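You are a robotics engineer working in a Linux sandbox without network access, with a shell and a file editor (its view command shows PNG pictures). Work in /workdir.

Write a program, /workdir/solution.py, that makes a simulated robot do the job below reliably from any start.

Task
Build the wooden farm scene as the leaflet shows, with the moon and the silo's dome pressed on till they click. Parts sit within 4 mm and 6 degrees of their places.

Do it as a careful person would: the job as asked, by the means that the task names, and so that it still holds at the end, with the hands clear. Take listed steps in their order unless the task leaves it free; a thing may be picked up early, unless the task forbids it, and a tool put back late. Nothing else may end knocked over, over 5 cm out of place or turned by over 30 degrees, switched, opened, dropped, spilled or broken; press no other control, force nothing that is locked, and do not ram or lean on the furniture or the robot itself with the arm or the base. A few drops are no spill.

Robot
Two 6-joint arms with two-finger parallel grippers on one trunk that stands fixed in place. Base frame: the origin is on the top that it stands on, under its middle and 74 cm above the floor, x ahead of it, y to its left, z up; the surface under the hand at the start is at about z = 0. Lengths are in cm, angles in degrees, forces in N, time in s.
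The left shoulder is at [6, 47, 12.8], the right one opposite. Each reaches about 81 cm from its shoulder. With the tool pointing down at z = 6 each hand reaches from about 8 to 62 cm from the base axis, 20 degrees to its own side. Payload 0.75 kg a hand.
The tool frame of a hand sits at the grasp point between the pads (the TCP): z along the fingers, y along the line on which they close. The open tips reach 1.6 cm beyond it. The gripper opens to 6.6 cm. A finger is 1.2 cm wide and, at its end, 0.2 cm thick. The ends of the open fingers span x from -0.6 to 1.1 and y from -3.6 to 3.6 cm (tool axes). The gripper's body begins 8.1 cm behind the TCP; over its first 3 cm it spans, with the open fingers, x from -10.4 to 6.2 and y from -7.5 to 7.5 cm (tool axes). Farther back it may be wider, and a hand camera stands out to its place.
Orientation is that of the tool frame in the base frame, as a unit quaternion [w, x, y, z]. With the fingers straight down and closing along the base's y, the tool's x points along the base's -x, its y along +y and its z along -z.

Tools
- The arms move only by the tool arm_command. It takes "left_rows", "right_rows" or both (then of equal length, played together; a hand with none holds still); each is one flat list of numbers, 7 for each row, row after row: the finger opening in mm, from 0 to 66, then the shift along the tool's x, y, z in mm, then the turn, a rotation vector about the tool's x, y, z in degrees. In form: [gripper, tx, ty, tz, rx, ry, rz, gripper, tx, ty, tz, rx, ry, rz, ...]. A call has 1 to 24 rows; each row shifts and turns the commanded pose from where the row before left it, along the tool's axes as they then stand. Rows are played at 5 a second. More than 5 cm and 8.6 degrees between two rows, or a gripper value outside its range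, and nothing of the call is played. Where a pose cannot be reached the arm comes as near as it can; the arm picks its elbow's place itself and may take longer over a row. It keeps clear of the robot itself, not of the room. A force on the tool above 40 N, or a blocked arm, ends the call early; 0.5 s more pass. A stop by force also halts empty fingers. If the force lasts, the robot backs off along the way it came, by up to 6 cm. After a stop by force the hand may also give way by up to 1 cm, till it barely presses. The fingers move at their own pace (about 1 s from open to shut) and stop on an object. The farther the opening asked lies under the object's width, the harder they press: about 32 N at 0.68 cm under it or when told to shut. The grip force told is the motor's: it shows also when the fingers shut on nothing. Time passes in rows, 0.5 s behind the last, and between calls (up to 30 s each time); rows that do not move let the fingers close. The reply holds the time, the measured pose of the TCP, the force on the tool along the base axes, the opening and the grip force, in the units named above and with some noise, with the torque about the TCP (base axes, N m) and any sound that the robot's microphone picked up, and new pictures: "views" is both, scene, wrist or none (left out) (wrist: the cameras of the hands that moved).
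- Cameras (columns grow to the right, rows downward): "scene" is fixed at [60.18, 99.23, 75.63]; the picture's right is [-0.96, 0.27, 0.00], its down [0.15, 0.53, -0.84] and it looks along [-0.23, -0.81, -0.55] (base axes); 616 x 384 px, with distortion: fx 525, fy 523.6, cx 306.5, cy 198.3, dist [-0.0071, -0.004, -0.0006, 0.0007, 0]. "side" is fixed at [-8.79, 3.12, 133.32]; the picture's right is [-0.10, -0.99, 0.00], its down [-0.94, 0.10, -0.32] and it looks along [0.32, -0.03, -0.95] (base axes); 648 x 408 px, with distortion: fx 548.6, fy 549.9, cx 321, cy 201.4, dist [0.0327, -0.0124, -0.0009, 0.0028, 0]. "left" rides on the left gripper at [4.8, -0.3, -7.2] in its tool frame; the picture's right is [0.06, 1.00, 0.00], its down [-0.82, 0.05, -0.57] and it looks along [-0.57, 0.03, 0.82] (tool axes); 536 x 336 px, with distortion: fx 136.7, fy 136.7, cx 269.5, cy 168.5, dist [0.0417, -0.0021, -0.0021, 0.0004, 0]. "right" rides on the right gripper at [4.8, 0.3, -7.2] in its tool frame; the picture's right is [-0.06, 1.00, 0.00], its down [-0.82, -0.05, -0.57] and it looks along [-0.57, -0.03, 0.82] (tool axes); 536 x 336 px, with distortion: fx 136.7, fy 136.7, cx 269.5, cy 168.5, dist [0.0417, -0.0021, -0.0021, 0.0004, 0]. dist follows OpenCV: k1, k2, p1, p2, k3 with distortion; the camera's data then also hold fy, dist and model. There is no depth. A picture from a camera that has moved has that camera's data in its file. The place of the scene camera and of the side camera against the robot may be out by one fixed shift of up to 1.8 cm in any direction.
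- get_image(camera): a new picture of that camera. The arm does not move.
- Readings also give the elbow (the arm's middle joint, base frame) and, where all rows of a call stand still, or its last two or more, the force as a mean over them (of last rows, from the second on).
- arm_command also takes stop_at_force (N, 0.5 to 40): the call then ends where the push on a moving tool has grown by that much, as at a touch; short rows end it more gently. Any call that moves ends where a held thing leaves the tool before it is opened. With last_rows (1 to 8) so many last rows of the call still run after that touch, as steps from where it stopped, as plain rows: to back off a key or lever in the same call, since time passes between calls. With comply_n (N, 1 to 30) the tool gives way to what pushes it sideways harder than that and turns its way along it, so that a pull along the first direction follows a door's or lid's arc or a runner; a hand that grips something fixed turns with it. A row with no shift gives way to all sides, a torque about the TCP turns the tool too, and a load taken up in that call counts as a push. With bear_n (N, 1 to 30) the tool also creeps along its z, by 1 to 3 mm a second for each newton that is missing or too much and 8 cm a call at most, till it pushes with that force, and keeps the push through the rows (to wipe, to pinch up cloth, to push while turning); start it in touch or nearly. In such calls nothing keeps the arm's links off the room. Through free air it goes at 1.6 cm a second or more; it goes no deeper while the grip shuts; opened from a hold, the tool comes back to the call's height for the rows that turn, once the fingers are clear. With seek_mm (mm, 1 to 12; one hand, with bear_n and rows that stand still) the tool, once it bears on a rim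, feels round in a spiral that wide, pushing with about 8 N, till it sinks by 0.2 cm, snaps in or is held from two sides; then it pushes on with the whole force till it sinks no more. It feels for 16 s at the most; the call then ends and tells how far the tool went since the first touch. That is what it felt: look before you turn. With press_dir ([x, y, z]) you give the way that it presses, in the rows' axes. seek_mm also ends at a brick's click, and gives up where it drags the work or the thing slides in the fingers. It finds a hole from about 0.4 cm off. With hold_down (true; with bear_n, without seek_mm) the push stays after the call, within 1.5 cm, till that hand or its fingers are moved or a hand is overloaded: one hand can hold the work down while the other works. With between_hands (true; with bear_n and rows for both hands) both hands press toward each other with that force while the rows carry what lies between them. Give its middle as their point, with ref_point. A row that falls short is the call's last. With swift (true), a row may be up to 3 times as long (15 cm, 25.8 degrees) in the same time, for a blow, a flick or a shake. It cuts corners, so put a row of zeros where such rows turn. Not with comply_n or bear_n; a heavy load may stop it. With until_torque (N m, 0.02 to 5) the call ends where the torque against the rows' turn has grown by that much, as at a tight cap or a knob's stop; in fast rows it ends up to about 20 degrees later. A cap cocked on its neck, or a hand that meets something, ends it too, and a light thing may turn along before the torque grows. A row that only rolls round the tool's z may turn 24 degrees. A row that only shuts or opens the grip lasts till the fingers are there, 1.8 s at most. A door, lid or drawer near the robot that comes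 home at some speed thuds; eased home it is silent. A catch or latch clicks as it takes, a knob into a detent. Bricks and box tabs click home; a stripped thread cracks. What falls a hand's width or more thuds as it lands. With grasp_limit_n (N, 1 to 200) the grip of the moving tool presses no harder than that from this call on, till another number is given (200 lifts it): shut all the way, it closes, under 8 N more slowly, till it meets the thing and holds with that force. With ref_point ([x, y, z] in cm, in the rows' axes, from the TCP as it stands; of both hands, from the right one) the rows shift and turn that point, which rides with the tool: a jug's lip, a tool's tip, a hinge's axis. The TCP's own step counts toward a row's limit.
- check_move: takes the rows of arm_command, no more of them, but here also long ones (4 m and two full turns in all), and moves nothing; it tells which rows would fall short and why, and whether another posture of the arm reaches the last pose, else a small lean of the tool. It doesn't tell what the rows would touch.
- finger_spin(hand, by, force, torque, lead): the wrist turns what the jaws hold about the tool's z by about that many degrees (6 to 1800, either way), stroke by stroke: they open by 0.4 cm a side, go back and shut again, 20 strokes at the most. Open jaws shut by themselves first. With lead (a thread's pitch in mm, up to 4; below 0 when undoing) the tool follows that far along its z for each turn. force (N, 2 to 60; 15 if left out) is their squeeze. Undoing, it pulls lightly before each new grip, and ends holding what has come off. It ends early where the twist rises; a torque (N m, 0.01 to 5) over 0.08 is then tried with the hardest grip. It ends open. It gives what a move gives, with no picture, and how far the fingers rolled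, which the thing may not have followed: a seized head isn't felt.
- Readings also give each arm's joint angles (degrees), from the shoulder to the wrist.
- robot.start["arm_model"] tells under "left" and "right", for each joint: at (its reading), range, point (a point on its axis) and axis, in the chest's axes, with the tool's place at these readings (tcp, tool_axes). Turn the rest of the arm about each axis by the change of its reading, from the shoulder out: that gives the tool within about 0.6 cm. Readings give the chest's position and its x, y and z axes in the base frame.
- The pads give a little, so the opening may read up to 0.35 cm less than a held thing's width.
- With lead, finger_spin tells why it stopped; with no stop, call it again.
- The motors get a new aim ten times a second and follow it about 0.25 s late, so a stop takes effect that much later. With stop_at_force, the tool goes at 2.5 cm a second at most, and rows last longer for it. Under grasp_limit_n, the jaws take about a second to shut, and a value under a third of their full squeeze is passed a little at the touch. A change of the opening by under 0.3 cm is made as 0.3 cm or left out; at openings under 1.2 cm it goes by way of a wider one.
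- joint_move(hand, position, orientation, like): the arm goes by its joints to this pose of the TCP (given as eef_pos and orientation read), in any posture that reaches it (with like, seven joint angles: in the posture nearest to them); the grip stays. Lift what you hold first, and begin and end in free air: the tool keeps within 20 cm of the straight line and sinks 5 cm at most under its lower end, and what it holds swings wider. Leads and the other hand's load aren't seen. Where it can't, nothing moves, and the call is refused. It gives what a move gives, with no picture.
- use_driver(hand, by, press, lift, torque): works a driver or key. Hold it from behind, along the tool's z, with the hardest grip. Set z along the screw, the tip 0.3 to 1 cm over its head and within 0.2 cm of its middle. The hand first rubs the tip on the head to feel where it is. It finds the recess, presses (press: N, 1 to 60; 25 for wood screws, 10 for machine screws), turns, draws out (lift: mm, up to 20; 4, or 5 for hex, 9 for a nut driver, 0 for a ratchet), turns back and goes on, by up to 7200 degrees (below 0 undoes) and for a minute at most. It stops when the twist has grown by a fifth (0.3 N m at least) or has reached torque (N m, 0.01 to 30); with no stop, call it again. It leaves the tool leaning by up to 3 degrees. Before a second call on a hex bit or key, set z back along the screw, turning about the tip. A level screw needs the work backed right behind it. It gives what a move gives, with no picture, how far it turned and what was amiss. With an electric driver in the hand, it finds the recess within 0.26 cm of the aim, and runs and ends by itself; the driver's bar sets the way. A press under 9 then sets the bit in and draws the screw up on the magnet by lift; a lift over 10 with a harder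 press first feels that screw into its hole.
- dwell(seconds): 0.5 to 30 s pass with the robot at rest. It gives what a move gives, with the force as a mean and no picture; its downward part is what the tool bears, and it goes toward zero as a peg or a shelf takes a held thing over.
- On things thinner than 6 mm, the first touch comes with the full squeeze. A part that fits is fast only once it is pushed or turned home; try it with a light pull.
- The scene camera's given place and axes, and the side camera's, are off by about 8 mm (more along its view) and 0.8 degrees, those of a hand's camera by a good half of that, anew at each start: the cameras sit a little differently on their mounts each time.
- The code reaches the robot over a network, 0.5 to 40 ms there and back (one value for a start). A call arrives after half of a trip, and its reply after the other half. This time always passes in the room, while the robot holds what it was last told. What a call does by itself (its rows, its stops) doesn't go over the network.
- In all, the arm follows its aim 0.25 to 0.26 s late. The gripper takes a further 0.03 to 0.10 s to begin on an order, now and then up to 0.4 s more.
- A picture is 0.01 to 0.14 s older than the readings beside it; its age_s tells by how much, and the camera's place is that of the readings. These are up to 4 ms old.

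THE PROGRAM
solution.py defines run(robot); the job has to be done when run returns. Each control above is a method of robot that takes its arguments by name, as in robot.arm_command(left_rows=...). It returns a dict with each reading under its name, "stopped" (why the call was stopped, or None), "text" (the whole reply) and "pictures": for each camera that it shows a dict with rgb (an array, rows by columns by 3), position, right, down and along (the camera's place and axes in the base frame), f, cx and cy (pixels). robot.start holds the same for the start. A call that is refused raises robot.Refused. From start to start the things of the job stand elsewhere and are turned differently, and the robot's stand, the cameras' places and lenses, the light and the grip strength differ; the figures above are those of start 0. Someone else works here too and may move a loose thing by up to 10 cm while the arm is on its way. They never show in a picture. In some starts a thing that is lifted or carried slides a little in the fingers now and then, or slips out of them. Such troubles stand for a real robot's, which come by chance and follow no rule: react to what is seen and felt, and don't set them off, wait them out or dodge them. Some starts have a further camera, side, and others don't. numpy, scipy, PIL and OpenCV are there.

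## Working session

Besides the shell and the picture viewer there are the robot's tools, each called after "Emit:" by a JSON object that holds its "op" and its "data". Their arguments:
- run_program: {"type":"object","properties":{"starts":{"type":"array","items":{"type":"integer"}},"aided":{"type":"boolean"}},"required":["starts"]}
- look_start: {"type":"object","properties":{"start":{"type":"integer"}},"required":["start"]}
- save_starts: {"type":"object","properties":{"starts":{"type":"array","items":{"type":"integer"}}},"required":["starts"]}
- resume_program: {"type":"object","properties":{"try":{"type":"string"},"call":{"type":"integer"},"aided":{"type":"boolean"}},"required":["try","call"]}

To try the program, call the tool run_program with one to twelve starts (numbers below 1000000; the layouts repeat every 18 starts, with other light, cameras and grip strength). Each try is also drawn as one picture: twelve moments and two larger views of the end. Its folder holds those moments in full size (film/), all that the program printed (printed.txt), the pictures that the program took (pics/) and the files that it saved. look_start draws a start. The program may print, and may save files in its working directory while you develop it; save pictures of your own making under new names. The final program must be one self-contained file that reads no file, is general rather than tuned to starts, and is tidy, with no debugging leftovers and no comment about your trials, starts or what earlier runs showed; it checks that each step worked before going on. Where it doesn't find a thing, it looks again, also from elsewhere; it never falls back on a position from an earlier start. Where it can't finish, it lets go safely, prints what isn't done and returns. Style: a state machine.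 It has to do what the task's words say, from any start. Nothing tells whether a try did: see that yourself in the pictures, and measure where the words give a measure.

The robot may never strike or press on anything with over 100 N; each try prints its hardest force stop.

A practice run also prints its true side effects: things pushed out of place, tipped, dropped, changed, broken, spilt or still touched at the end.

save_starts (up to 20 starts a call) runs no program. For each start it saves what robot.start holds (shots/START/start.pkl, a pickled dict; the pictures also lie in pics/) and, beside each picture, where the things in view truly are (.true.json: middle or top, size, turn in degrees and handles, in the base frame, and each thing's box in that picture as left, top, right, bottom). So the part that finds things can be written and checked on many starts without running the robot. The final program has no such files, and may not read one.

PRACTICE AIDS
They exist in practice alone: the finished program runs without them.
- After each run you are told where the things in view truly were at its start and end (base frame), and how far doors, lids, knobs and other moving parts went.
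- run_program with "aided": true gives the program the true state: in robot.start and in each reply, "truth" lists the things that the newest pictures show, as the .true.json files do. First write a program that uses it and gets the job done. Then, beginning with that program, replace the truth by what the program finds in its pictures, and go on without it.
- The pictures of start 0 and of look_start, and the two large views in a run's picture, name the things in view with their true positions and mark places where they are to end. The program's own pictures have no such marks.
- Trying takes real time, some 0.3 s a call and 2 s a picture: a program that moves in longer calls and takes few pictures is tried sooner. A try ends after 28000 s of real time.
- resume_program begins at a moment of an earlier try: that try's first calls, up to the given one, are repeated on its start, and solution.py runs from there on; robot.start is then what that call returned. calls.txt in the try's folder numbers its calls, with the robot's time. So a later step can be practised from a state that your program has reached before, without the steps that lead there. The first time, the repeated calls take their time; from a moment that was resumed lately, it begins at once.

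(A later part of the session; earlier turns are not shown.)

```bash
cd /workdir/dev; wc -l src/*; cat w; ls /workdir | head -30
```

```text
   226 src/a_base.py
   228 src/b_kit.py
   230 src/c_arm.py
   447 src/d_see.py
   193 src/e_rig.py
   155 src/f_plan.py
   196 src/g_scene.py
   728 src/h_job.py
  2403 total
#!/usr/bin/env python3
import sys,glob,re
a=sys.argv[1:]; d=sorted(glob.glob('/workdir/runs/%s*'%a[0]))[-1]; lo,hi=int(a[1]),int(a[2]); ex=a[3] if a[3:] else 'stick|pq'; W=int(a[4]) if a[4:] else 130; c=0
for l in open(d+'/notes.txt').read().split('\n'):
    if l.startswith('=='): c=int(l.split()[-3]); l=' '.join(l.split()[:-2])
    if lo<=c<=hi and l.strip() and not re.match(ex,l): print(re.sub(r'\s+',' ',l).replace('[ ','[').replace(' ]',']')[:W])
dev
pics
runs
shots
solution.py
start0
```

```bash
cd /workdir/dev; cat src/h_job.py | head -520
```

```text
# ---------------------------------------------------------------- the job

State = Enum("State", """CALIBRATE SURVEY CHOOSE TURN LOCATE PLAN PICK EXAMINE HAND_OVER SET_DOWN CARRY INSERT RELEASE
                         PRESS CLAMP SQUEEZE CHECK INSPECT RECOVER GIVE_UP FINISH DONE""")
PATIENCE = 5


class Groping:
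    """Where a seat is likely to be, around where it was seen, after the touches that missed it."""

    def __init__(self, middle=(0, 0)):
        self.spots = np.mgrid[-0.4:0.41:0.02, -0.4:0.41:0.02].transpose(1, 2, 0)
        self.odds = (1 + (norm(self.spots - middle) / 0.16) ** 2) ** -3

    def chances(self):
        chances = cv2.GaussianBlur(self.odds, (0, 0), 2.5)
        return chances / chances.max()

    def best(self):
        return self.spots.reshape(-1, 2)[self.chances().argmax()]

    def worth(self, spot):
        return self.chances().flat[norm(self.spots - spot).argmin()]

    def missed(self, spot):
        self.odds *= 1 - 0.75 * np.exp(-0.5 * (norm(self.spots - spot) / 0.06) ** 2)


class Job:
    """The state machine: each state is the method of that name, which returns the next state.

    CALIBRATE, SURVEY                   find the arms' true joint angles, the plinth and the parts
    CHOOSE, TURN                        name the next part; first slide the plinth round to face the robot
    LOCATE, PLAN, PICK                  measure the part, choose the hands and take it
    EXAMINE                             look whether it has turned in the fingers
    HAND_OVER, SET_DOWN                 change the grasp, where none serves both to take and to put
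    CARRY, INSERT, RELEASE, CHECK       seat it and look whether it sits right
    CLAMP, SQUEEZE                      put on the moon and make it click; PRESS makes the dome click
    INSPECT, FINISH                     look over the whole scene and park the arms
    RECOVER, GIVE_UP                    follow a step that did not work
    """

    def __init__(self, robot):
        self.scene = Scene()
        self.plinth, self.parts = self.scene.plinth, self.scene.parts
        self.rig = Rig(robot, self.scene.bodies)
        self.arms = list(self.rig.arms.values())
        self.state, self.part, self.calibrated = State.CALIBRATE, None, False
        self.sightings, self.setbacks, self.trouble = [], Counter(), None
        self.views, self.viewer, self.taken_from = [], None, None
        self.way = self.take = self.put = self.spin = self.jaws = None

    def step(self):
        try:
            self.state = getattr(self, self.state.name.lower())()
        except Exception as mishap:
            note("SETBACK", self.state.name, self.part and self.part.name, mishap, "" if isinstance(mishap, Setback) else traceback.format_exc()[-700:])
            self.trouble = mishap if self.state is not State.RECOVER else self.trouble
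            self.setbacks[self.part] += 1
            self.state = State.RECOVER if self.setbacks[self.part] <= PATIENCE else State.GIVE_UP

    def listen(self):
        """Whether the part has been heard to click."""
        self.part.clicked |= self.rig.heard and self.part.name in CLICKING
        self.rig.heard = False
        return self.part.clicked

    @property
    def elsewhere(self):
        """By how many degrees to go round for a look, so that no two attempts see a part from the same side."""
        return (0, 30, -30, 60, -60)[self.setbacks[self.part] % 5]

    def sight(self, arm, shots):
        self.rig.park(self.rig.other(arm))
        outward = self.outward(arm, self.plinth.centre)
        for azimuth, slant, distance, roll in shots:
            if self.rig.face(arm, self.plinth.pose[:3, 3], heading(outward + azimuth, slant), distance, roll):
                guess = sight_plinth(self.rig.view(arm), self.plinth.shape, self.plinth.pose if self.sightings else None)
                if guess:
                    first = self.plinth.pose if self.sightings else guess.pose
                    self.sightings.append((arm, arm.motors, guess.edges[0]))
                    self.plinth.pose, misses = calibrate(self.arms, self.sightings, first)
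                    if misses.max() > 0.6:
                        raise Setback("the views of the plinth do not agree")
        if sum(owner is arm for owner, _, _ in self.sightings) < 2:
            raise Setback("the plinth is not found")
        note("misses", misses.max(), len(misses))

    def find_rack(self):
        scene = self.scene
        for arm, read, edges in self.sightings:
            edges.view.pose, edges.view.slack = arm.frames(read + arm.offsets)[-1] @ arm.mount, (0.04, 0.15)
        guess = sight_rack([edges.view for _, _, edges in self.sightings], self.parts, [(self.plinth.shape, self.plinth.pose)])
        note("rack", guess.quality, len(self.sightings))
        if guess.quality < 0.3:
            raise Setback("the boards are not found")
        for body in (scene.rack, scene.mat, scene.leaflet, scene.bag):
            body.pose = guess.pose
        for name, at in RACK.items():
            self.parts[name].pose = guess.pose @ shift(*at, MAT)

    def calibrate(self):
        """Looks at the plinth from many sides with both hands; where no picture shows it, they look across the table for it."""
        scene, rig = self.scene, self.rig
        patches = [green_patch(rig.view(arm, rig.robot.start["pictures"][arm.hand])) for arm in self.arms]
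        area, place = max(patches, key=lambda patch: patch[0])
        self.plinth.pose = place if area > 60 and not self.setbacks else shift(35, self.elsewhere / 3, DECK)
        self.sightings = []
        for arm in self.arms[::-1]:
            self.sight(arm, [(0, 15, 31, 0), (70, 35, 34, 80), (-70, 35, 34, -80), (0, 45, 38, 20)])
        self.find_rack()
        del scene.unseen[1:]
        for arm in self.arms:
            self.sight(arm, [(0, 0, 20, -100), (90, 40, 22, 0), (-90, 40, 22, 0), (0, 30, 21, 120)])
        self.find_rack()
        ground = scene.ground(pitch=2)
        for arm in self.arms:
            views = [edges.view for owner, _, edges in self.sightings if owner is arm]
            arm.tint = colour_cast(views, ground[ground[:, 2] == MAT], scene.things())
        self.calibrated = True
        return State.SURVEY

    def sweep(self, points, distance, most=14):
        """Views from about this distance that show each of these points twice, as far as so many views can."""
        rig, views, others = self.rig, [], self.scene.things()
        wanted, near = np.full(len(points), 2.0), norm(points[:, None] - points) < 11
        for _ in range(most):
            cluster = near[(near @ wanted ** 2).argmax()]
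            if (wanted[cluster] ** 2).sum() < 10:
                break
            spot = np.average(points[cluster], 0, wanted[cluster] ** 2)
            arm = min(self.arms, key=lambda a: norm(a.shoulder - spot))
            rig.park(rig.other(arm))
            way = heading(self.outward(arm, spot) + 50 * (-1) ** len(views) + self.elsewhere, 20)
            if rig.face(arm, spot, way, distance, shown=lambda eye: np.average(unhidden(eye, points[cluster], others), 0, wanted[cluster])):
                view = rig.view(arm)
                eye = view.pose[:3, 3]
                close = norm(points - eye) < 1.45 * distance
                wanted -= close * view.inside(view.project(points), 20) * unhidden(eye, points, view.screens + others, 0.3)
                views.append(view)
            wanted = np.maximum(wanted - 0.3 * cluster, 0)
        return views

    def survey(self):
        """Looks for the parts that have no known pose: first where they are likely to be, then all over the table."""
        scene, views = self.scene, []
        points = scene.ground(pitch=3) + 1.5 * EZ
        if self.part and self.part.last_seen is not None:
            likely = norm((points - self.part.last_seen)[:, :2]) < 16
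        else:
            likely = apply(inv(scene.rack.pose), points)[:, 0] > 14
        for region, distance, least in ((likely, 26, PLAIN), (~likely, 26, PLAIN), (likely, 21, LIKE)):
            if scene.missing:
                views += self.sweep(points[region], distance)
                scene.unseen = []
                scene.identify(views, least)
        if scene.missing:
            raise Setback(f"the {scene.missing[0].name} is not found")
        return State.CHOOSE

    @staticmethod
    def outward(arm, point):
        return np.arctan2(*(point - arm.shoulder)[1::-1]) / DEG

    @property
    def due(self):
        return [part for part in self.parts.values() if not part.seated]

    def choose(self):
        """The leaflet's next part; but first the plinth has to face the robot, and nothing may be left behind it."""
        self.part, *later = self.due or [None]
        if not self.part:
            return State.INSPECT
        if self.part.name == "sky" and abs(self.scene.askew) > SQUARE:
            self.part = next(iter(self.scene.swing()[1]), None)
        elif self.part.name == "sky":
            self.part = next((p for p in later if p.pose is not None and self.scene.shut_in(p, self.arms)), self.part)
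        return State.LOCATE if self.part else State.TURN

    def find_plinth(self, views):
        """Measures the plinth anew. Returns by how many cm it has moved."""
        before = self.plinth.pose
        if not self.scene.refind_plinth(views):
            raise Setback("the plinth is not where it was")
        return norm(apply(self.plinth.pose - before, self.plinth.shape.corners)).max()

    def turn(self):
        """Takes the plinth by its back edge and slides it round, as far as one grasp allows."""
        rig, plinth = self.rig, self.plinth
        path = self.scene.swing()[0]
        arm, grasp, count = towing(self.arms, path, Obstacles(self.scene.things(plinth)))
        note("NB tow", arm.hand, count, len(path), round(180 - tilt_of(grasp)))
        rig.park(rig.other(arm))
        rig.grip(arm, WIDEST)
        if not count or not rig.travel(arm, arm.solve(plinth.pose @ grasp @ shift(z=-STAND_OFF))):
            raise Setback("there is no way to the plinth")
        if self.find_plinth([rig.view(arm)]) > 1:
            raise Setback("the plinth has moved")
        tool = plinth.pose @ shift(y=0.28) @ grasp
        for back in (STAND_OFF, 3.5, 2.2, 1.5, 1.1, 0.5, 0, 0, 0):
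            if back or arm.tool[2, 3] > tool[2, 3] + 0.2:
                rig.steer(arm, tool @ shift(z=-back))
        rig.grip(arm, 0)
        note("grip", arm.width, gap(inv(plinth.pose @ grasp) @ arm.tool, np.eye(4)) / DEGS)
        for place in path[(count - 1) % 2:count:2]:
            if abs(arm.width - PLINTH_SPAN) > 0.4 or arm.tool[2, 3] > tool[2, 3] + 0.4:
                break
            rig.steer(arm, place @ grasp, blind=True)
            plinth.pose = level(arm.tool @ inv(grasp), DECK)
            note("tow", gap(place @ grasp, arm.tool) / DEGS, arm.width, arm.force)
        self.let_go(arm, PLINTH_SPAN + 0.3)
        rig.grip(arm, WIDEST)
        self.find_plinth([rig.view(arm)])
        if norm(gap(plinth.pose, path[0]) * [1, 1, 0, 0, 0, 20]) < 2:
            raise Setback("the plinth does not turn")
        return State.CHOOSE

    def look_at(self, arm, part, way, distance=19, also=()):
        """A close view of a part from about this way, or None."""
        other = self.rig.other(arm)
        screens = self.scene.things(part) + other.bodies()
        points = apply(part.pose, part.shape.points[::len(part.shape.points) // 30])
        if self.rig.face(arm, part.centre, way, distance, shown=lambda eye: unhidden(eye, points, screens).mean(), also=also):
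            return self.rig.view(arm)

    def locate(self):
        """Measures the part from close by, and looks around if it is not where it was."""
        part, scene = self.part, self.scene
        if part.pose is None:
            return State.SURVEY
        arm = self.viewer = min(self.arms, key=lambda a: norm(a.shoulder - part.centre))
        self.rig.park(self.rig.other(arm))
        outward = self.outward(arm, part.centre)
        if part.name in SLOTS:
            outward = yaw_of(part.pose) + 90
        if part.name in FRONTS:
            outward += wrap(yaw_of(part.pose) + 90 - outward, 180)
        self.views = []
        for side in (45, -45, 0, 100, -100):
            self.views += filter(None, [self.look_at(arm, part, heading(outward + side + self.elsewhere / 2, 45), 15 + part.shape.radius)])
            if len(self.views) < 2:
                continue
            guess = refind(part, part.pose, self.views, scene.things(part))
            note("located", resemblance(guess, part.colour), guess.change / DEGS)
            buried = apply(guess.pose, part.shape.corners)[:, 2].min() < scene.floor(apply(guess.pose, part.shape.centre)) - 2
            merit = resemblance(guess, part.colour)
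            if buried or merit < LIKE:
                return self.look_around()
            part.pose, part.doubtful = guess.pose, part.doubtful and merit < PLAIN
            evidence = front_evidence(part, self.views, scene.things(part)) if part.name in FRONTS else 1
            if abs(evidence) > 0.1:
                part.pose = part.pose @ turn(EZ, 180 * (evidence < 0))
                if part is self.due[0] and part.misfit[0] < 2.5:
                    self.measure(self.views, Guess(part.shape, part.pose, (0.3, 0.3, 0.5, 4, 4, 4)))
                    if not self.listen() and part.perched:
                        return State.PRESS
                    part.seated = part.sits_right
                return State.CHOOSE if part.seated else State.PLAN
        raise Setback(f"the {part.name} cannot be seen well")

    def lose(self):
        """Forgets where the part is; where it was only a poor match, that was probably something else."""
        part = self.part
        if part.doubtful:
            part.false_leads.append(part.centre)
        else:
            part.last_seen = part.centre
        part.pose, part.doubtful = None, False

    def look_around(self):
        part, scene = self.part, self.scene
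        ground = scene.ground(part, scene.rack)
        merit, place = search(part, self.views, ground[norm((ground - part.centre)[:, :2]) < 15], scene.things(part))
        note("around", merit)
        self.lose()
        part.pose = place if merit > PLAIN else None
        raise Setback(f"the {part.name} is not where it was")

    def plan(self):
        part = self.part
        if self.listen():
            raise Setback(f"the {part.name} has clicked but is not seen at its place")
        target = self.scene.target(part)
        for arm in self.arms if part.name == "moon" and part.carrier.seated else ():
            clamp = self.clamp_stance(self.rig.other(arm), [])
            if clamp:
                target.special[arm] = target.obstacles.plus(clamp.arm.bodies(clamp.arm.solve(clamp.tool), WIDEST))
        self.way = self.scene.way(part, self.arms, target, part is not self.due[0])
        self.setbacks[part] += bool(self.way and self.way.aside)
        if not self.way or self.setbacks[part] > PATIENCE:
            raise Setback(f"no hand can bring the {part.name} to its place")
        self.take, self.put = self.way.take, self.way.put
        note("plan", self.take.arm.hand, self.put.arm.hand, self.way.aside, self.way.cost, self.put.grasp.pinch[0])
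        return self.onward if self.scene.held else State.PICK

    @property
    def onward(self):
        return State.HAND_OVER if self.way.between else State.SET_DOWN if self.way.aside else State.CARRY

    def clamp_stance(self, arm, bodies, spots=((0, 0),)):
        """How this arm can get its fingers round the sky and one of these spots of the moon, clear of these bodies."""
        sky = self.parts["sky"]
        station = Station([sky.pose], Obstacles(self.scene.things(sky, self.parts["moon"]) + bodies), 0 * EZ)
        found = carries([arm], grasps(sky, [(apply(MOON_PEG, (*spot, 1)), EY, 4.2) for spot in spots]), [station])
        return found[0][1][0] if found else None

    def seize(self, stance):
        """Closes the fingers on the part, after a last look from just before it."""
        part, rig, arm, grasp = self.part, self.rig, stance.arm, stance.grasp
        rig.grip(arm, WIDEST)
        if not rig.travel(arm, arm.solve(part.pose @ grasp.tool @ shift(z=-STAND_OFF))):
            raise Setback(f"there is no way to the {part.name}")
        rig.steer(arm, part.pose @ grasp.tool @ shift(z=-STAND_OFF))
        for view in self.views if arm is not self.viewer else ():
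            view.slack = 0.3, 0.3
        guess = best_fit([rig.view(arm)] + self.views, part.shape, [part.pose], (0.3, 0.3, 0.1, 1, 1, 3), self.scene.things(part))
        note("again", guess.quality, guess.edges[0].borne_out, guess.edges[0].boldness.sum(), guess.change / DEGS)
        if guess.edges[0].borne_out < 0.3 * guess.edges[0].boldness.sum():
            raise Setback(f"the {part.name} is not where it was")
        tool = guess.pose @ grasp.tool
        rig.grip(arm, stance.opening)
        for back in (3.5, 2.2, 1.2, 0.5, 0):
            rig.steer(arm, tool @ shift(z=-back))
        rig.grip(arm, 0)
        note("grip", arm.width, gap(inv(tool) @ arm.tool, np.eye(4)) / DEGS)
        if abs(arm.width - grasp.width + 0.1) > 0.4:
            raise Setback(f"the fingers did not close on the {part.name}")
        arm.load, arm.grasp, arm.hold = part, grasp, squared(inv(arm.tool) @ guess.pose, inv(grasp.tool))
        self.scene.held, part.doubtful = part, False

    def let_go(self, arm, opening, tool=None):
        """Opens the hand and backs it out from this pose, or else from where it is."""
        self.rig.relax(arm)
        tool = arm.tool if tool is None else tool
        self.rig.grip(arm, opening)
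        arm.load = None
        for back in (0, 0.5, 1.5, 3, STAND_OFF):
            if arm.reaches(tool @ shift(z=-back)):
                self.rig.steer(arm, tool @ shift(z=-back))

    def lift(self, arm, way):
        tool = arm.frames(arm.meant)[-1]
        for share in (0.12, 0.3, 0.5, 1):
            self.rig.steer(arm, shift(*way * share) @ tool, blind=True)

    def pick(self):
        arm = self.take.arm
        self.rig.park(self.rig.other(arm))
        self.part.pose = self.taken_from = self.take.place
        self.seize(self.take)
        self.lift(arm, LIFT)
        overhang = norm((self.part.centre - arm.tool[:3, 3])[:2])
        return State.EXAMINE if self.part.long and overhang > 3 else self.onward

    def side_view(self, arm, toward, also=()):
        """Lets the other hand look at what this one holds, across the fingers and somewhat this way. Returns both hands' views."""
        part, self.viewer = self.part, self.rig.other(arm)
        side = arm.tool[:3, 1] * np.sign(arm.tool[:3, 1] @ (part.centre - self.viewer.shoulder))
        self.views = list(filter(None, [self.look_at(self.viewer, part, unit(side + 0.5 * toward), max(17, 2 * part.shape.radius), also)]))
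        return self.views + [self.rig.view(arm)]

    def examine(self):
        """Looks how the part lies in the fingers, and lifts it till it is seen to hang free."""
        part, arm = self.part, next(arm for arm in self.arms if arm.load)
        before = arm.hold
        for _ in range(4):
            views = self.side_view(arm, -EZ, arm.bodies(arm.solve(shift(*LIFT) @ arm.tool, within=False)))
            if len(views) < 2:
                break
            with contextlib.suppress(Setback):
                self.find_in_hand(arm, views)
                if Obstacles(self.scene.things()).clearance([(part.shape, part.pose)], 0.5) >= 0.5:
                    break
            self.lift(arm, LIFT)
        self.rig.park(self.viewer)
        moved = norm(apply(arm.hold - before, part.shape.corners)).max()
        note("NB examined" if moved > 1 or _ else "examined", moved, _, len(views))
        return self.onward if self.way and moved < 1 else State.PLAN

    def set_down(self):
        part, rig, arm = self.part, self.rig, self.put.arm
        tool = self.put.place @ inv(arm.hold)
        if not rig.travel(arm, arm.solve(shift(*LIFT) @ tool)):
            raise Setback(f"there is no way to a free spot for the {part.name}")
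        for height in (2, 1, 0.5):
            rig.steer(arm, shift(z=height) @ tool)
        for height in np.arange(0.2, -1.3, -0.2):
            rig.steer(arm, shift(z=height) @ tool, blind=True)
            note("down", arm.lag)
            if arm.lag[2] < -0.4:
                break
        self.let_go(arm, self.put.opening)
        self.scene.held = None
        return State.CHOOSE

    def hand_over(self):
        rig, (giving, taking) = self.rig, self.way.between
        giver = giving.arm
        if not rig.travel(giver, giver.solve(giving.place @ inv(giver.hold))):
            raise Setback("there is no way to the other hand")
        self.find_in_hand(giver, self.side_view(giver, taking.tool[:3, 2]))
        self.seize(taking)
        self.let_go(giver, giving.opening)
        rig.park(giver)
        return State.PLAN if self.way.aside else State.CARRY

    def over(self, height, x=0, y=0):
        """The tool's pose with the held part this far above its seat."""
        return self.part.goal @ shift(x, y, height) @ self.spin @ inv(self.put.arm.hold)

    def carry(self):
        part, rig, arm = self.part, self.rig, self.put.arm
        self.spin = inv(part.goal) @ self.put.place
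        if not any(rig.travel(arm, arm.solve(self.over(part.depth + height))) for height in (3, 2.2, 1.5)):
            raise Setback(f"there is no way to the place of the {part.name}")
        for height in (min(2, self.offset[2] - part.depth), 1.3):
            rig.steer(arm, self.over(part.depth + height))
        return State.CLAMP if part.name == "moon" else State.INSERT

    def observe(self, before=None):
        """Brings the free hand's camera to where it sees the held part over its seat, and from another side than before."""
        def shown(eye):
            sides = [unit((point - part.centre)[:2]) for point in (eye, before.pose[:3, 3])] if before else (EX, -EX)
            return unhidden(eye, points, screens, 0.5 if part.swivels else 0.08).mean() * min(1, 0.3 + 0.7 * norm(sides[0] - sides[1]))

        part, arm = self.part, self.put.arm
        other = self.rig.other(arm)
        side = arm.tool[:3, 1] * [1, 1, 0]
        back = self.plinth.pose[:3, 1]
        way = unit(side * np.sign(side @ (back + 0.5 * unit(part.centre - other.shoulder))) + 0.4 * back - 0.8 * EZ)
        way = apply(turn(EZ, self.elsewhere), way)
        screens = self.scene.things() + arm.bodies()
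        points = part.shape.points[part.shape.points[:, 2] < (part.depth if part.swivels else np.inf)]
        points = apply(part.pose, points[::len(points) // 30])
        home = arm.bodies(arm.solve(self.over(0), within=False))
        middle = (part.centre + part.pose[:3, 3]) / 2
        if not self.rig.face(other, middle, way, 13 + 0.6 * part.shape.radius, shown=shown, also=home, room=2) and not before:
            raise Setback(f"the {part.name} cannot be seen at its place")

    def find_in_hand(self, arm, views):
        """Measures how the part lies in this hand: as before, unless the views tell otherwise. Returns a guess to refine."""
        part, others = self.part, self.scene.things()
        roll, pitch, axes = (4, 4, np.eye(3)) if part.swivels else (0.7, 1.2, [EY])
        firm, loose = (0.12, 0.04, 0.12, roll, pitch, roll), (0.4, 0.04, 0.4, roll, 5, roll)
        guess = best_fit(views, part.shape, [arm.tool @ arm.hold], firm, others, arm.tool)
        for reach, angles in [(0.3, (6, 12)), (0.9, (18, 36)), (1.5, range(27, 140, 12))][:3 if part.long else 2]:
            slides = [shift(x, 0, z) for x, z in [(0, 0), *circle(0, 0, reach, 6)]]
            slides += [PAD @ turn(axis, way * angle) @ inv(PAD) for axis in axes for angle in angles for way in (1, -1)]
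            moved = best_fit(views, part.shape, [arm.tool @ slide @ arm.hold for slide in slides], loose, others, arm.tool)
            note("stick", guess.quality, guess.expected, moved.quality, moved.expected)
            guess = moved if moved.quality > guess.quality + 0.05 and moved.borne_out > guess.borne_out else guess
            if guess.quality > (0.8 if part.swivels else 0.5):
                break
        note("in hand", guess.quality, guess.expected, gap(inv(arm.tool) @ guess.pose @ inv(arm.hold), np.eye(4)) / DEGS)
        if guess.quality < (0.4 if part.long else 0.28):
            raise Setback(f"the {part.name} is not seen in the hand")
        hold = inv(arm.tool) @ guess.pose
        arm.hold = hold if part.swivels else squared(hold, inv(arm.grasp.tool))
        part.pose = arm.tool @ arm.hold
        return Guess(part.shape, part.pose, firm, arm.tool)

    def measure(self, views, guess):
        """Fits a guess of the part together with what it goes onto."""
        def attempt(reaches):
            under = {self.plinth: Guess(self.plinth.shape, self.plinth.pose, (0.4, 0.4, 0.15, 0.3, 0.3, 1))}
            under.setdefault(carrier, Guess(carrier.shape, carrier.pose, carrier.play, carrier.pose))
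            return under, fit(views, list(under.values()), others + [(part.shape, part.pose)], reaches)

        part, carrier, scene = self.part, self.part.carrier, self.scene
        others = scene.things(part, carrier, self.plinth)
        under, places = max(map(attempt, APPROACHES), key=lambda found: sum(g.quality for g in found[0].values()))
        fit(views, [guess, *under.values()], others, (3, 2, 1.5), places=places)
        note("measure", guess.quality, guess.change / DEGS, *[x for g in under.values() for x in (g.quality, g.change / DEGS)][-2:])
        note("pq", under[self.plinth].quality, under[self.plinth].expected, under[part.carrier].quality, under[part.carrier].expected)
        if under[self.plinth].quality < 0.4 and self.find_plinth(views) > 0.5:
            raise Setback("the plinth has moved")
        for body, found in under.items():
            scene.move(body, found.pose)
        part.pose = guess.pose

    def both_views(self):
        views = [self.rig.view(self.put.arm), self.rig.view(self.rig.other(self.put.arm))]
        views[0].slack, views[1].slack = (0.01, 0.03), (0.1, 0.25)
        return views

    def align(self, thoroughly=False):
        """Measures, with both cameras, the held part against what it goes onto; if thoroughly, also from a third side."""
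        arm, views = self.put.arm, self.both_views()
        if thoroughly:
            self.observe(views[1])
            views = self.both_views() + views[1:]
        self.measure(views, self.find_in_hand(arm, views))
        arm.hold = inv(arm.tool) @ self.part.pose
        home = arm.bodies(arm.solve(self.over(0), within=False))
        if not arm.reaches(self.over(0)) or Obstacles(self.scene.things()).clearance(home, 0.1) < -0.35:
            raise Setback(f"the {self.part.name} has shifted in the fingers")

    @property
    def offset(self):
        """Where the held part is in the axes of its seat."""
        return (inv(self.part.goal) @ self.part.pose)[:3, 3]

    def hover(self, groping):
        """Brings the part just over a likely spot."""
        part, rig, arm = self.part, self.rig, self.put.arm
        spot, axes = groping.best(), part.goal[:3, :3]
        for height in (0.75, 0.45):
            rig.steer(arm, self.over(part.depth + height, *spot))
        for enough in np.linspace(0.85, 0.4, 8):
            height = self.offset[2] - part.depth
            if height < 0.02 or (enough < 0.8 and arm.lag @ axes[:, 2] < -0.25) or (height < 0.24 and groping.worth(self.offset[:2]) > enough):
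                break
            lowered = arm.solve(shift(*axes[:, 2] * 0.7 * min(0, 0.16 - height)) @ arm.tool, within=False)
            rig.follow(arm, [lowered + arm.nimble(part.pose[:3, 3]) @ axes[:, :2] @ (spot - self.offset[:2]) * 0.7])

    def sink(self):
        """Lowers the part till it bears, only lightly if that is on the rim; tells whether it is home."""
        part, rig, arm = self.part, self.rig, self.put.arm
```

```bash
cd /workdir/dev; sed -n 520,730p src/h_job.py
```

```text
        part, rig, arm = self.part, self.rig, self.put.arm
        start, height, up = arm.tool, self.offset[2], part.goal[:3, 2]
        arm.meant = arm.q
        for aim in np.arange(max(part.depth - 0.3, height - 0.5), -0.9, -0.2):
            before = self.offset[2]
            rig.steer(arm, shift(*up * (aim - height)) @ start, blind=True)
            now = self.offset[2]
            enough = 0.3 if abs(now - part.depth + 0.01) < 0.06 else 0.45 if now < 0.2 else 0.8
            if now - aim > enough + 0.3 * (before - now > 0.05):
                break
        return self.offset[2] < (0.45 if part.name == "dome" else 0.2)

    def gone_in(self):
        """Looks whether the part has sunk into its seat, rather than jammed or given way in the fingers."""
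        arm = self.put.arm
        self.rig.relax(arm)
        views = self.both_views()
        with contextlib.suppress(Setback):
            self.measure(views, self.find_in_hand(arm, views))
        arm.hold = inv(arm.tool) @ self.part.pose
        note("gone in" if norm(self.offset) < 0.6 and self.part.misfit[1] < (10 if self.offset[2] < 0.35 else 4) else "NB not in", self.offset, *self.part.misfit)
        return norm(self.offset) < 0.6 and self.part.misfit[1] < (10 if self.offset[2] < 0.35 else 4)

    def insert(self):
        """Tries likely spots till the part sinks in, and begins afresh from another view after every few."""
        part, rig, arm = self.part, self.rig, self.put.arm
        self.observe()
        for series in range(3):
            # A sinking hand strays away from its shoulder.
            groping = Groping(0.04 * unit(apply(inv(part.goal), arm.shoulder)[:2]))
            for touch in range(7):
                self.align(part.swivels or (series and not touch))
                self.hover(groping)
                spot = self.offset
                home = self.sink()
                note("hop", spot - [0, 0, part.depth], self.offset - [0, 0, part.depth])
                if home and self.gone_in():
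                    return State.RELEASE
                groping.missed((spot + self.offset)[:2] / 2)
                rig.steer(arm, shift(*part.goal[:3, 2] * (part.depth + 1.1 - self.offset[2])) @ arm.tool, blind=True)
        raise Setback(f"the {part.name} does not go in")

    def press(self):
        """Sets both fingertips on the dome and pushes, harder and harder and straight down, till it clicks."""
        part, rig = self.part, self.rig
        touches = [Grasp(shift(z=0.85) @ turn(EY, 180 + slant) @ shift(-0.3, 0, -1.3 - TIP), (None, EY, 1.3), abs(slant) / 8)
                   for slant in range(-12, 13, 4)]
        found = carries(self.arms, touches, [Station(part.goal @ part.turns, Obstacles(self.scene.things(part)), 0 * EZ)])
        if not found:
            raise Setback("no hand can press on the dome")
        arm, home = found[0][1][0].arm, found[0][1][0].tool
        rig.park(rig.other(arm))
        if not rig.travel(arm, arm.solve(home @ shift(z=-STAND_OFF))):
            raise Setback("there is no way to the dome")
        rig.grip(arm, touches[0].width)
        for height in (3.5, 2.2, 1.4, 0.9, 0.5):
            rig.steer(arm, shift(z=height) @ home)
        while not self.listen() and arm.lag[2] > -9 and arm.force[2] < 35 and norm(gap(home, arm.tool)[:3]) < 0.9:
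            drift = gap(home, arm.tool)
            rig.steer(arm, nudge(arm.frames(arm.meant)[-1], 0.7 * drift * [1, 1, 0, 1, 1, 1] - [0, 0, 0.4, 0, 0, 0]), blind=True)
            note("press", gap(arm.tool, home)[:3], arm.lag, arm.force, arm.width)
        note("NB snap" if part.clicked else "NB no snap", round(arm.lag[2], 1), arm.force[2])
        for height in (0.5, 2, STAND_OFF):
            rig.steer(arm, shift(z=height) @ home, blind=True)
        rig.grip(arm, WIDEST)
        if not part.clicked:
            raise Setback("the dome does not click")
        return State.CHECK

    def straddle(self, stance):
        if not stance or not self.rig.travel(stance.arm, stance.arm.solve(stance.tool @ shift(z=-8))):
            raise Setback("a hand cannot get round the moon")
        self.rig.grip(stance.arm, WIDEST)
        for back in (8, 5, 3, 1.5, 0.6, 0):
            self.rig.steer(stance.arm, stance.tool @ shift(z=-back))
        return stance

    def clamp(self):
        """The moon tips the sky back in its slot, and the free hand closes gently on the two, till the peg enters."""
        part, sky, rig, arm = self.part, self.part.carrier, self.rig, self.put.arm
        helper = rig.other(arm)
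        for _ in range(3):
            self.observe()
            self.align()
            sky.pose = sky.pose @ turn(EX, -1.5 - gap(inv(sky.goal) @ sky.pose, np.eye(4))[3] / DEG)
            rig.steer(arm, self.over(part.depth + 0.9))
            self.jaws = self.straddle(self.clamp_stance(helper, arm.bodies(arm.solve(self.over(0), within=False))))
            groping = Groping((0, -0.02))
            for _ in range(6):
                self.hover(groping)
                spot = self.offset
                for opening in (2.9, 2.55, 2.2):
                    rig.grip(helper, opening)
                note("hop", spot - [0, 0, part.depth], helper.width)
                if helper.width < 2.3:
                    return State.SQUEEZE
                groping.missed(spot[:2])
                rig.grip(helper, self.jaws.opening)
                rig.steer(arm, self.over(part.depth + 0.9), blind=True)
            rig.steer(arm, self.over(part.depth + 1.6))
            self.let_go(helper, self.jaws.opening, self.jaws.tool)
            sky.pose = sky.pose @ turn(EX, 1.5)
        raise Setback("the moon does not go onto its peg")

    def squeeze(self):
        """Presses the moon and the sky together between the fingers, if need be of both hands, so that the plinth feels no push."""
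        rig, arm, helper = self.rig, self.put.arm, self.jaws.arm
        rig.grip(helper, 0)
        note("clamped" if self.listen() else "NB no snap", helper.width)
        self.let_go(arm, self.put.opening)
        self.scene.held = None
        if not self.listen():
            second = self.straddle(self.clamp_stance(arm, helper.bodies(), circle(0, 0, 1.3, 8)))
            rig.grip(arm, 0)
            note("NB second", self.listen(), arm.width, helper.width)
            self.let_go(arm, second.opening, second.tool)
        self.let_go(helper, self.jaws.opening, self.jaws.tool)
        self.part.carrier.pose = self.part.carrier.goal
        return State.CHECK

    def release(self):
        self.let_go(self.put.arm, self.put.opening, self.over(self.offset[2]))
        self.scene.held = None
        return State.CHECK

    def check(self):
        part, views = self.part, self.both_views()
        guess = best_fit(views, part.shape, [part.goal @ self.spin, part.pose], (0.3, 0.3, 0.5, 4, 4, 4), self.scene.things(part))
        self.measure(views, guess)
        note("CHECK", guess.quality, self.offset, *part.misfit)
        if not self.listen() and part.perched:
            return State.PRESS
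        if not part.sits_right or (guess.quality < 0.35 and not part.clicked):
            raise Setback(f"the {part.name} does not sit right")
        part.seated = True
        return State.CHOOSE

    def inspect(self):
        """Looks over the finished scene; a part that is no longer at its place becomes due again."""
        rig, scene, views = self.rig, self.scene, []
        for arm in self.arms:
            rig.park(rig.other(arm))
            for azimuth, slant in ((self.outward(arm, self.plinth.centre), 45), (yaw_of(self.plinth.pose) + 90, 25)):
                if rig.face(arm, self.plinth.centre + 4 * EZ, heading(azimuth, slant), 24):
                    views.append(rig.view(arm))
        self.find_plinth(views)
        for part in self.parts.values():
            guess = best_fit(views, part.shape, [part.pose @ turn(EZ, yaw) for yaw in (0, -3, 3)], part.play, scene.things(part), part.pose)
            note("NB final" if guess.quality < 0.45 else "final", part.name, guess.quality, guess.expected, gap(inv(part.goal) @ guess.pose, np.eye(4)) / DEGS)
            part.pose = guess.pose
            part.seated = part.clicked or guess.expected < 15 or (guess.quality > 0.25 and part.twist < 5.7)
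            if not part.seated:
                self.part = part
                raise Setback(f"the {part.name} is no longer at its place")
        return State.FINISH

    def recover(self):
        """Backs the hands out after a step that did not work, and takes the job up again."""
        rig, part, self.way = self.rig, self.part, None
        for arm in self.arms:
            if arm.load and (self.listen() or not arm.holding):
                arm.load = None
        holders = [arm for arm in self.arms if arm.load]
        if self.scene.held and not holders:
            self.scene.held, part.pose = None, part.goal if part.misfit[0] < 3 else self.taken_from
        for arm in sorted(self.arms, key=lambda a: a in holders):
            if rig.obstacles(arm).clearance(arm.bodies(hold=arm.carried)) < 1:
                if arm in holders and (len(holders) == 1 or arm is self.put.arm):
                    rig.relax(arm)
                    self.lift(arm, 2.5 * (part.goal[:3, 2] if part.misfit[0] < 3 else EZ))
                else:
                    self.let_go(arm, arm.width + 0.8)
        if self.calibrated:
            self.scene.refind_plinth([rig.view(arm) for arm in self.arms])
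        if part and part.doubtful:
            self.lose()
        if part:
            return State.EXAMINE if holders else State.LOCATE
        return State.SURVEY if self.calibrated else State.CALIBRATE

    def give_up(self):
        """Says what is left, and sets down what is held: in a clearing, or else on what lies under it."""
        print(f"Stopped because {self.trouble}. Not done: {', '.join(part.name for part in self.due) or 'the last look'}.")
            self.recover()
            way = self.scene.held and self.scene.way_out(self.part, self.arms)
            if way:
                self.put = way.put
                self.set_down()
        for arm in self.arms:
                while arm.load and arm.lag[2] > -0.8:
                    self.rig.steer(arm, shift(z=-0.5) @ arm.frames(arm.meant)[-1], blind=True)
                if arm.load:
                    self.let_go(arm, arm.width + 1)
        return State.FINISH

    def finish(self):
        for arm in 2 * self.arms:
                self.rig.park(arm)
        return State.DONE


def run(robot):
    job = Job(robot)
    while job.state is not State.DONE:
        job.step()
```

```bash
cd /workdir/dev; ./w 051_start118 640 900 | head -120
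```

```text
== CARRY barn call 657
== INSERT barn call 662
in hand 0.74 210.25 [-0.02 0.01 0.02 -0.33 -0.05 -0.02]
measure 0.68 [0.04 0.01 -0.09 -0.79 -1.61 -0.22] 0.88 [0.05 0.03 0.02 -0.11 -0.18 -0.18]
hop [-0.04 -0.02 0.84] [-0.18 0.07 0.83]
in hand 0.74 206.00 [-0.01 0.01 0.04 0.04 0.88 0.03]
measure 0.72 [0.02 0.02 -0.05 -0.57 -0.61 -0.01] 0.85 [0.03 0.04 -0.01 0.01 -0.1 0.12]
hop [-0.01 0.08 0.85] [-0.07 0.12 0.82]
in hand 0.74 207.25 [-0.03 0.01 0.05 -0.02 1.05 -0.14]
measure 0.70 [0.02 0.02 -0.05 -0.76 -0.84 -0.14] 0.86 [-0.03 -0.03 -0.01 -0.01 -0.04 -0.07]
hop [0.07 0.11 0.84] [0.06 0.12 0.85]
in hand 0.73 207.25 [-0.02 -0.01 0.07 -0.16 0.8 -0.12]
measure 0.69 [0.02 0.01 -0.07 -0.81 -1.13 -0.16] 0.86 [0.02 -0.02 0.02 0.02 0.02 -0.06]
hop [0.19 0.06 0.82] [0.2 1.13 0.37]
in hand 0.57 168.00 [-0.43 -0.04 -0.31 0.44 20.53 -0.66]
measure 0.56 [-0.22 -0. 0.22 -0.12 2.32 -0.01] 0.79 [-0.02 0.02 -0. -0.05 0.09 0.09]
hop [0.18 0.37 0.7] [0.1 0.86 0.2]
in hand 0.58 219.00 [-0.9 0.03 0.22 -0.49 25.42 -0.63]
measure 0.57 [-0. 0.02 0.01 -0.55 0.12 -0.39] 0.78 [0.08 -0.01 -0.03 -0.04 0.13 0.31]
SETBACK INSERT barn the barn has shifted in the fingers 
== RECOVER barn call 717
plinth 0.70 0.70 [-0.12 0.01 -0.02 0.35 0.12 -0.16]
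== EXAMINE barn call 724
in hand 0.55 217.25 [0.01 -0.03 -0.05 -0.27 0. -0.15]
in hand 0.55 218.00 [-0.01 -0.02 0. -0.59 -0. -0.41]
NB examined 0.09 1 2
== PLAN barn call 738
plan right left False 3.57 (0, 0, 2.3)
== HAND_OVER barn call 738
in hand 0.68 223.00 [0.03 0.02 0.08 -0.29 -0.41 -0.43]
again 0.73 80.59 104.75 [0.05 -0.16 -0.11 0.43 0.55 0.8]
grip 3.52 [-0.27 -0.01 -0.04 -0.31 -0.61 0.29]
== CARRY barn call 767
== INSERT barn call 771
in hand 0.77 199.75 [0.04 -0.03 0.06 0.23 -1. -0.02]
measure 0.73 [0.02 -0.01 -0.05 0.18 0.04 -0.13] 0.89 [-0.08 -0.01 0.08 -0.07 -0.12 -0.07]
hop [-0.02 0.17 0.79] [1.1 0.18 0.31]
in hand 0.74 185.00 [-0.45 0. -0.02 0.3 24.81 -0.05]
measure 0.71 [0.01 -0.01 -0.04 0.18 0.04 -0.19] 0.91 [0.03 0.01 0.02 0.08 -0.17 0.02]
hop [0.23 -0.01 0.73] [1.04 0.06 0.39]
in hand 0.70 206.00 [-0.32 0.01 -0.05 0.55 15.83 -0.55]
measure 0.65 [0.01 -0.02 -0.02 0.62 0.05 -0.75] 0.89 [-0.01 0. -0.04 0.01 0.15 0.1]
hop [0.05 0.27 0.72] [0.64 0.29 0.57]
in hand 0.72 201.75 [-0.23 -0.02 -0.07 -0.06 11.37 0.4]
measure 0.70 [0.01 -0.04 -0.01 0.54 0.4 -0.38] 0.88 [0. -0.01 -0.02 -0.09 0.01 -0.1]
SETBACK INSERT barn the barn has shifted in the fingers 
== RECOVER barn call 810
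plinth 0.76 0.76 [0.05 0.06 -0.03 -0.04 0.1 0.1]
== EXAMINE barn call 817
in hand 0.70 188.00 [0.01 0.01 -0. 0.24 0.1 0.25]
examined 0.08 0 2
== PLAN barn call 824
plan left left True 4.41 (0, 0, 2.3)
== SET_DOWN barn call 824
down [-0. 0.22 -0.6]
== CHOOSE barn call 838
== LOCATE barn call 838
located 0.88 [-0.05 0.01 0.01 0.31 -0.22 -0.61]
== PLAN barn call 847
plan right left False 4.67 (0, 0, 2.3)
== PICK barn call 847
again 0.93 131.16 137.00 [-0.01 0.18 -0.08 0.09 -0.19 0.17]
grip 3.49 [0.02 -0.15 0.21 0.2 -0.04 0.24]
== HAND_OVER barn call 866
in hand 0.90 223.50 [-0. 0. -0.09 -0.74 0.01 0.11]
again 0.91 95.37 102.50 [0.03 -0.27 0. -0. 0.04 -0.9]
grip 4.89 [0.23 0.03 0.01 -0.03 0.18 0.12]
== CARRY barn call 896
```

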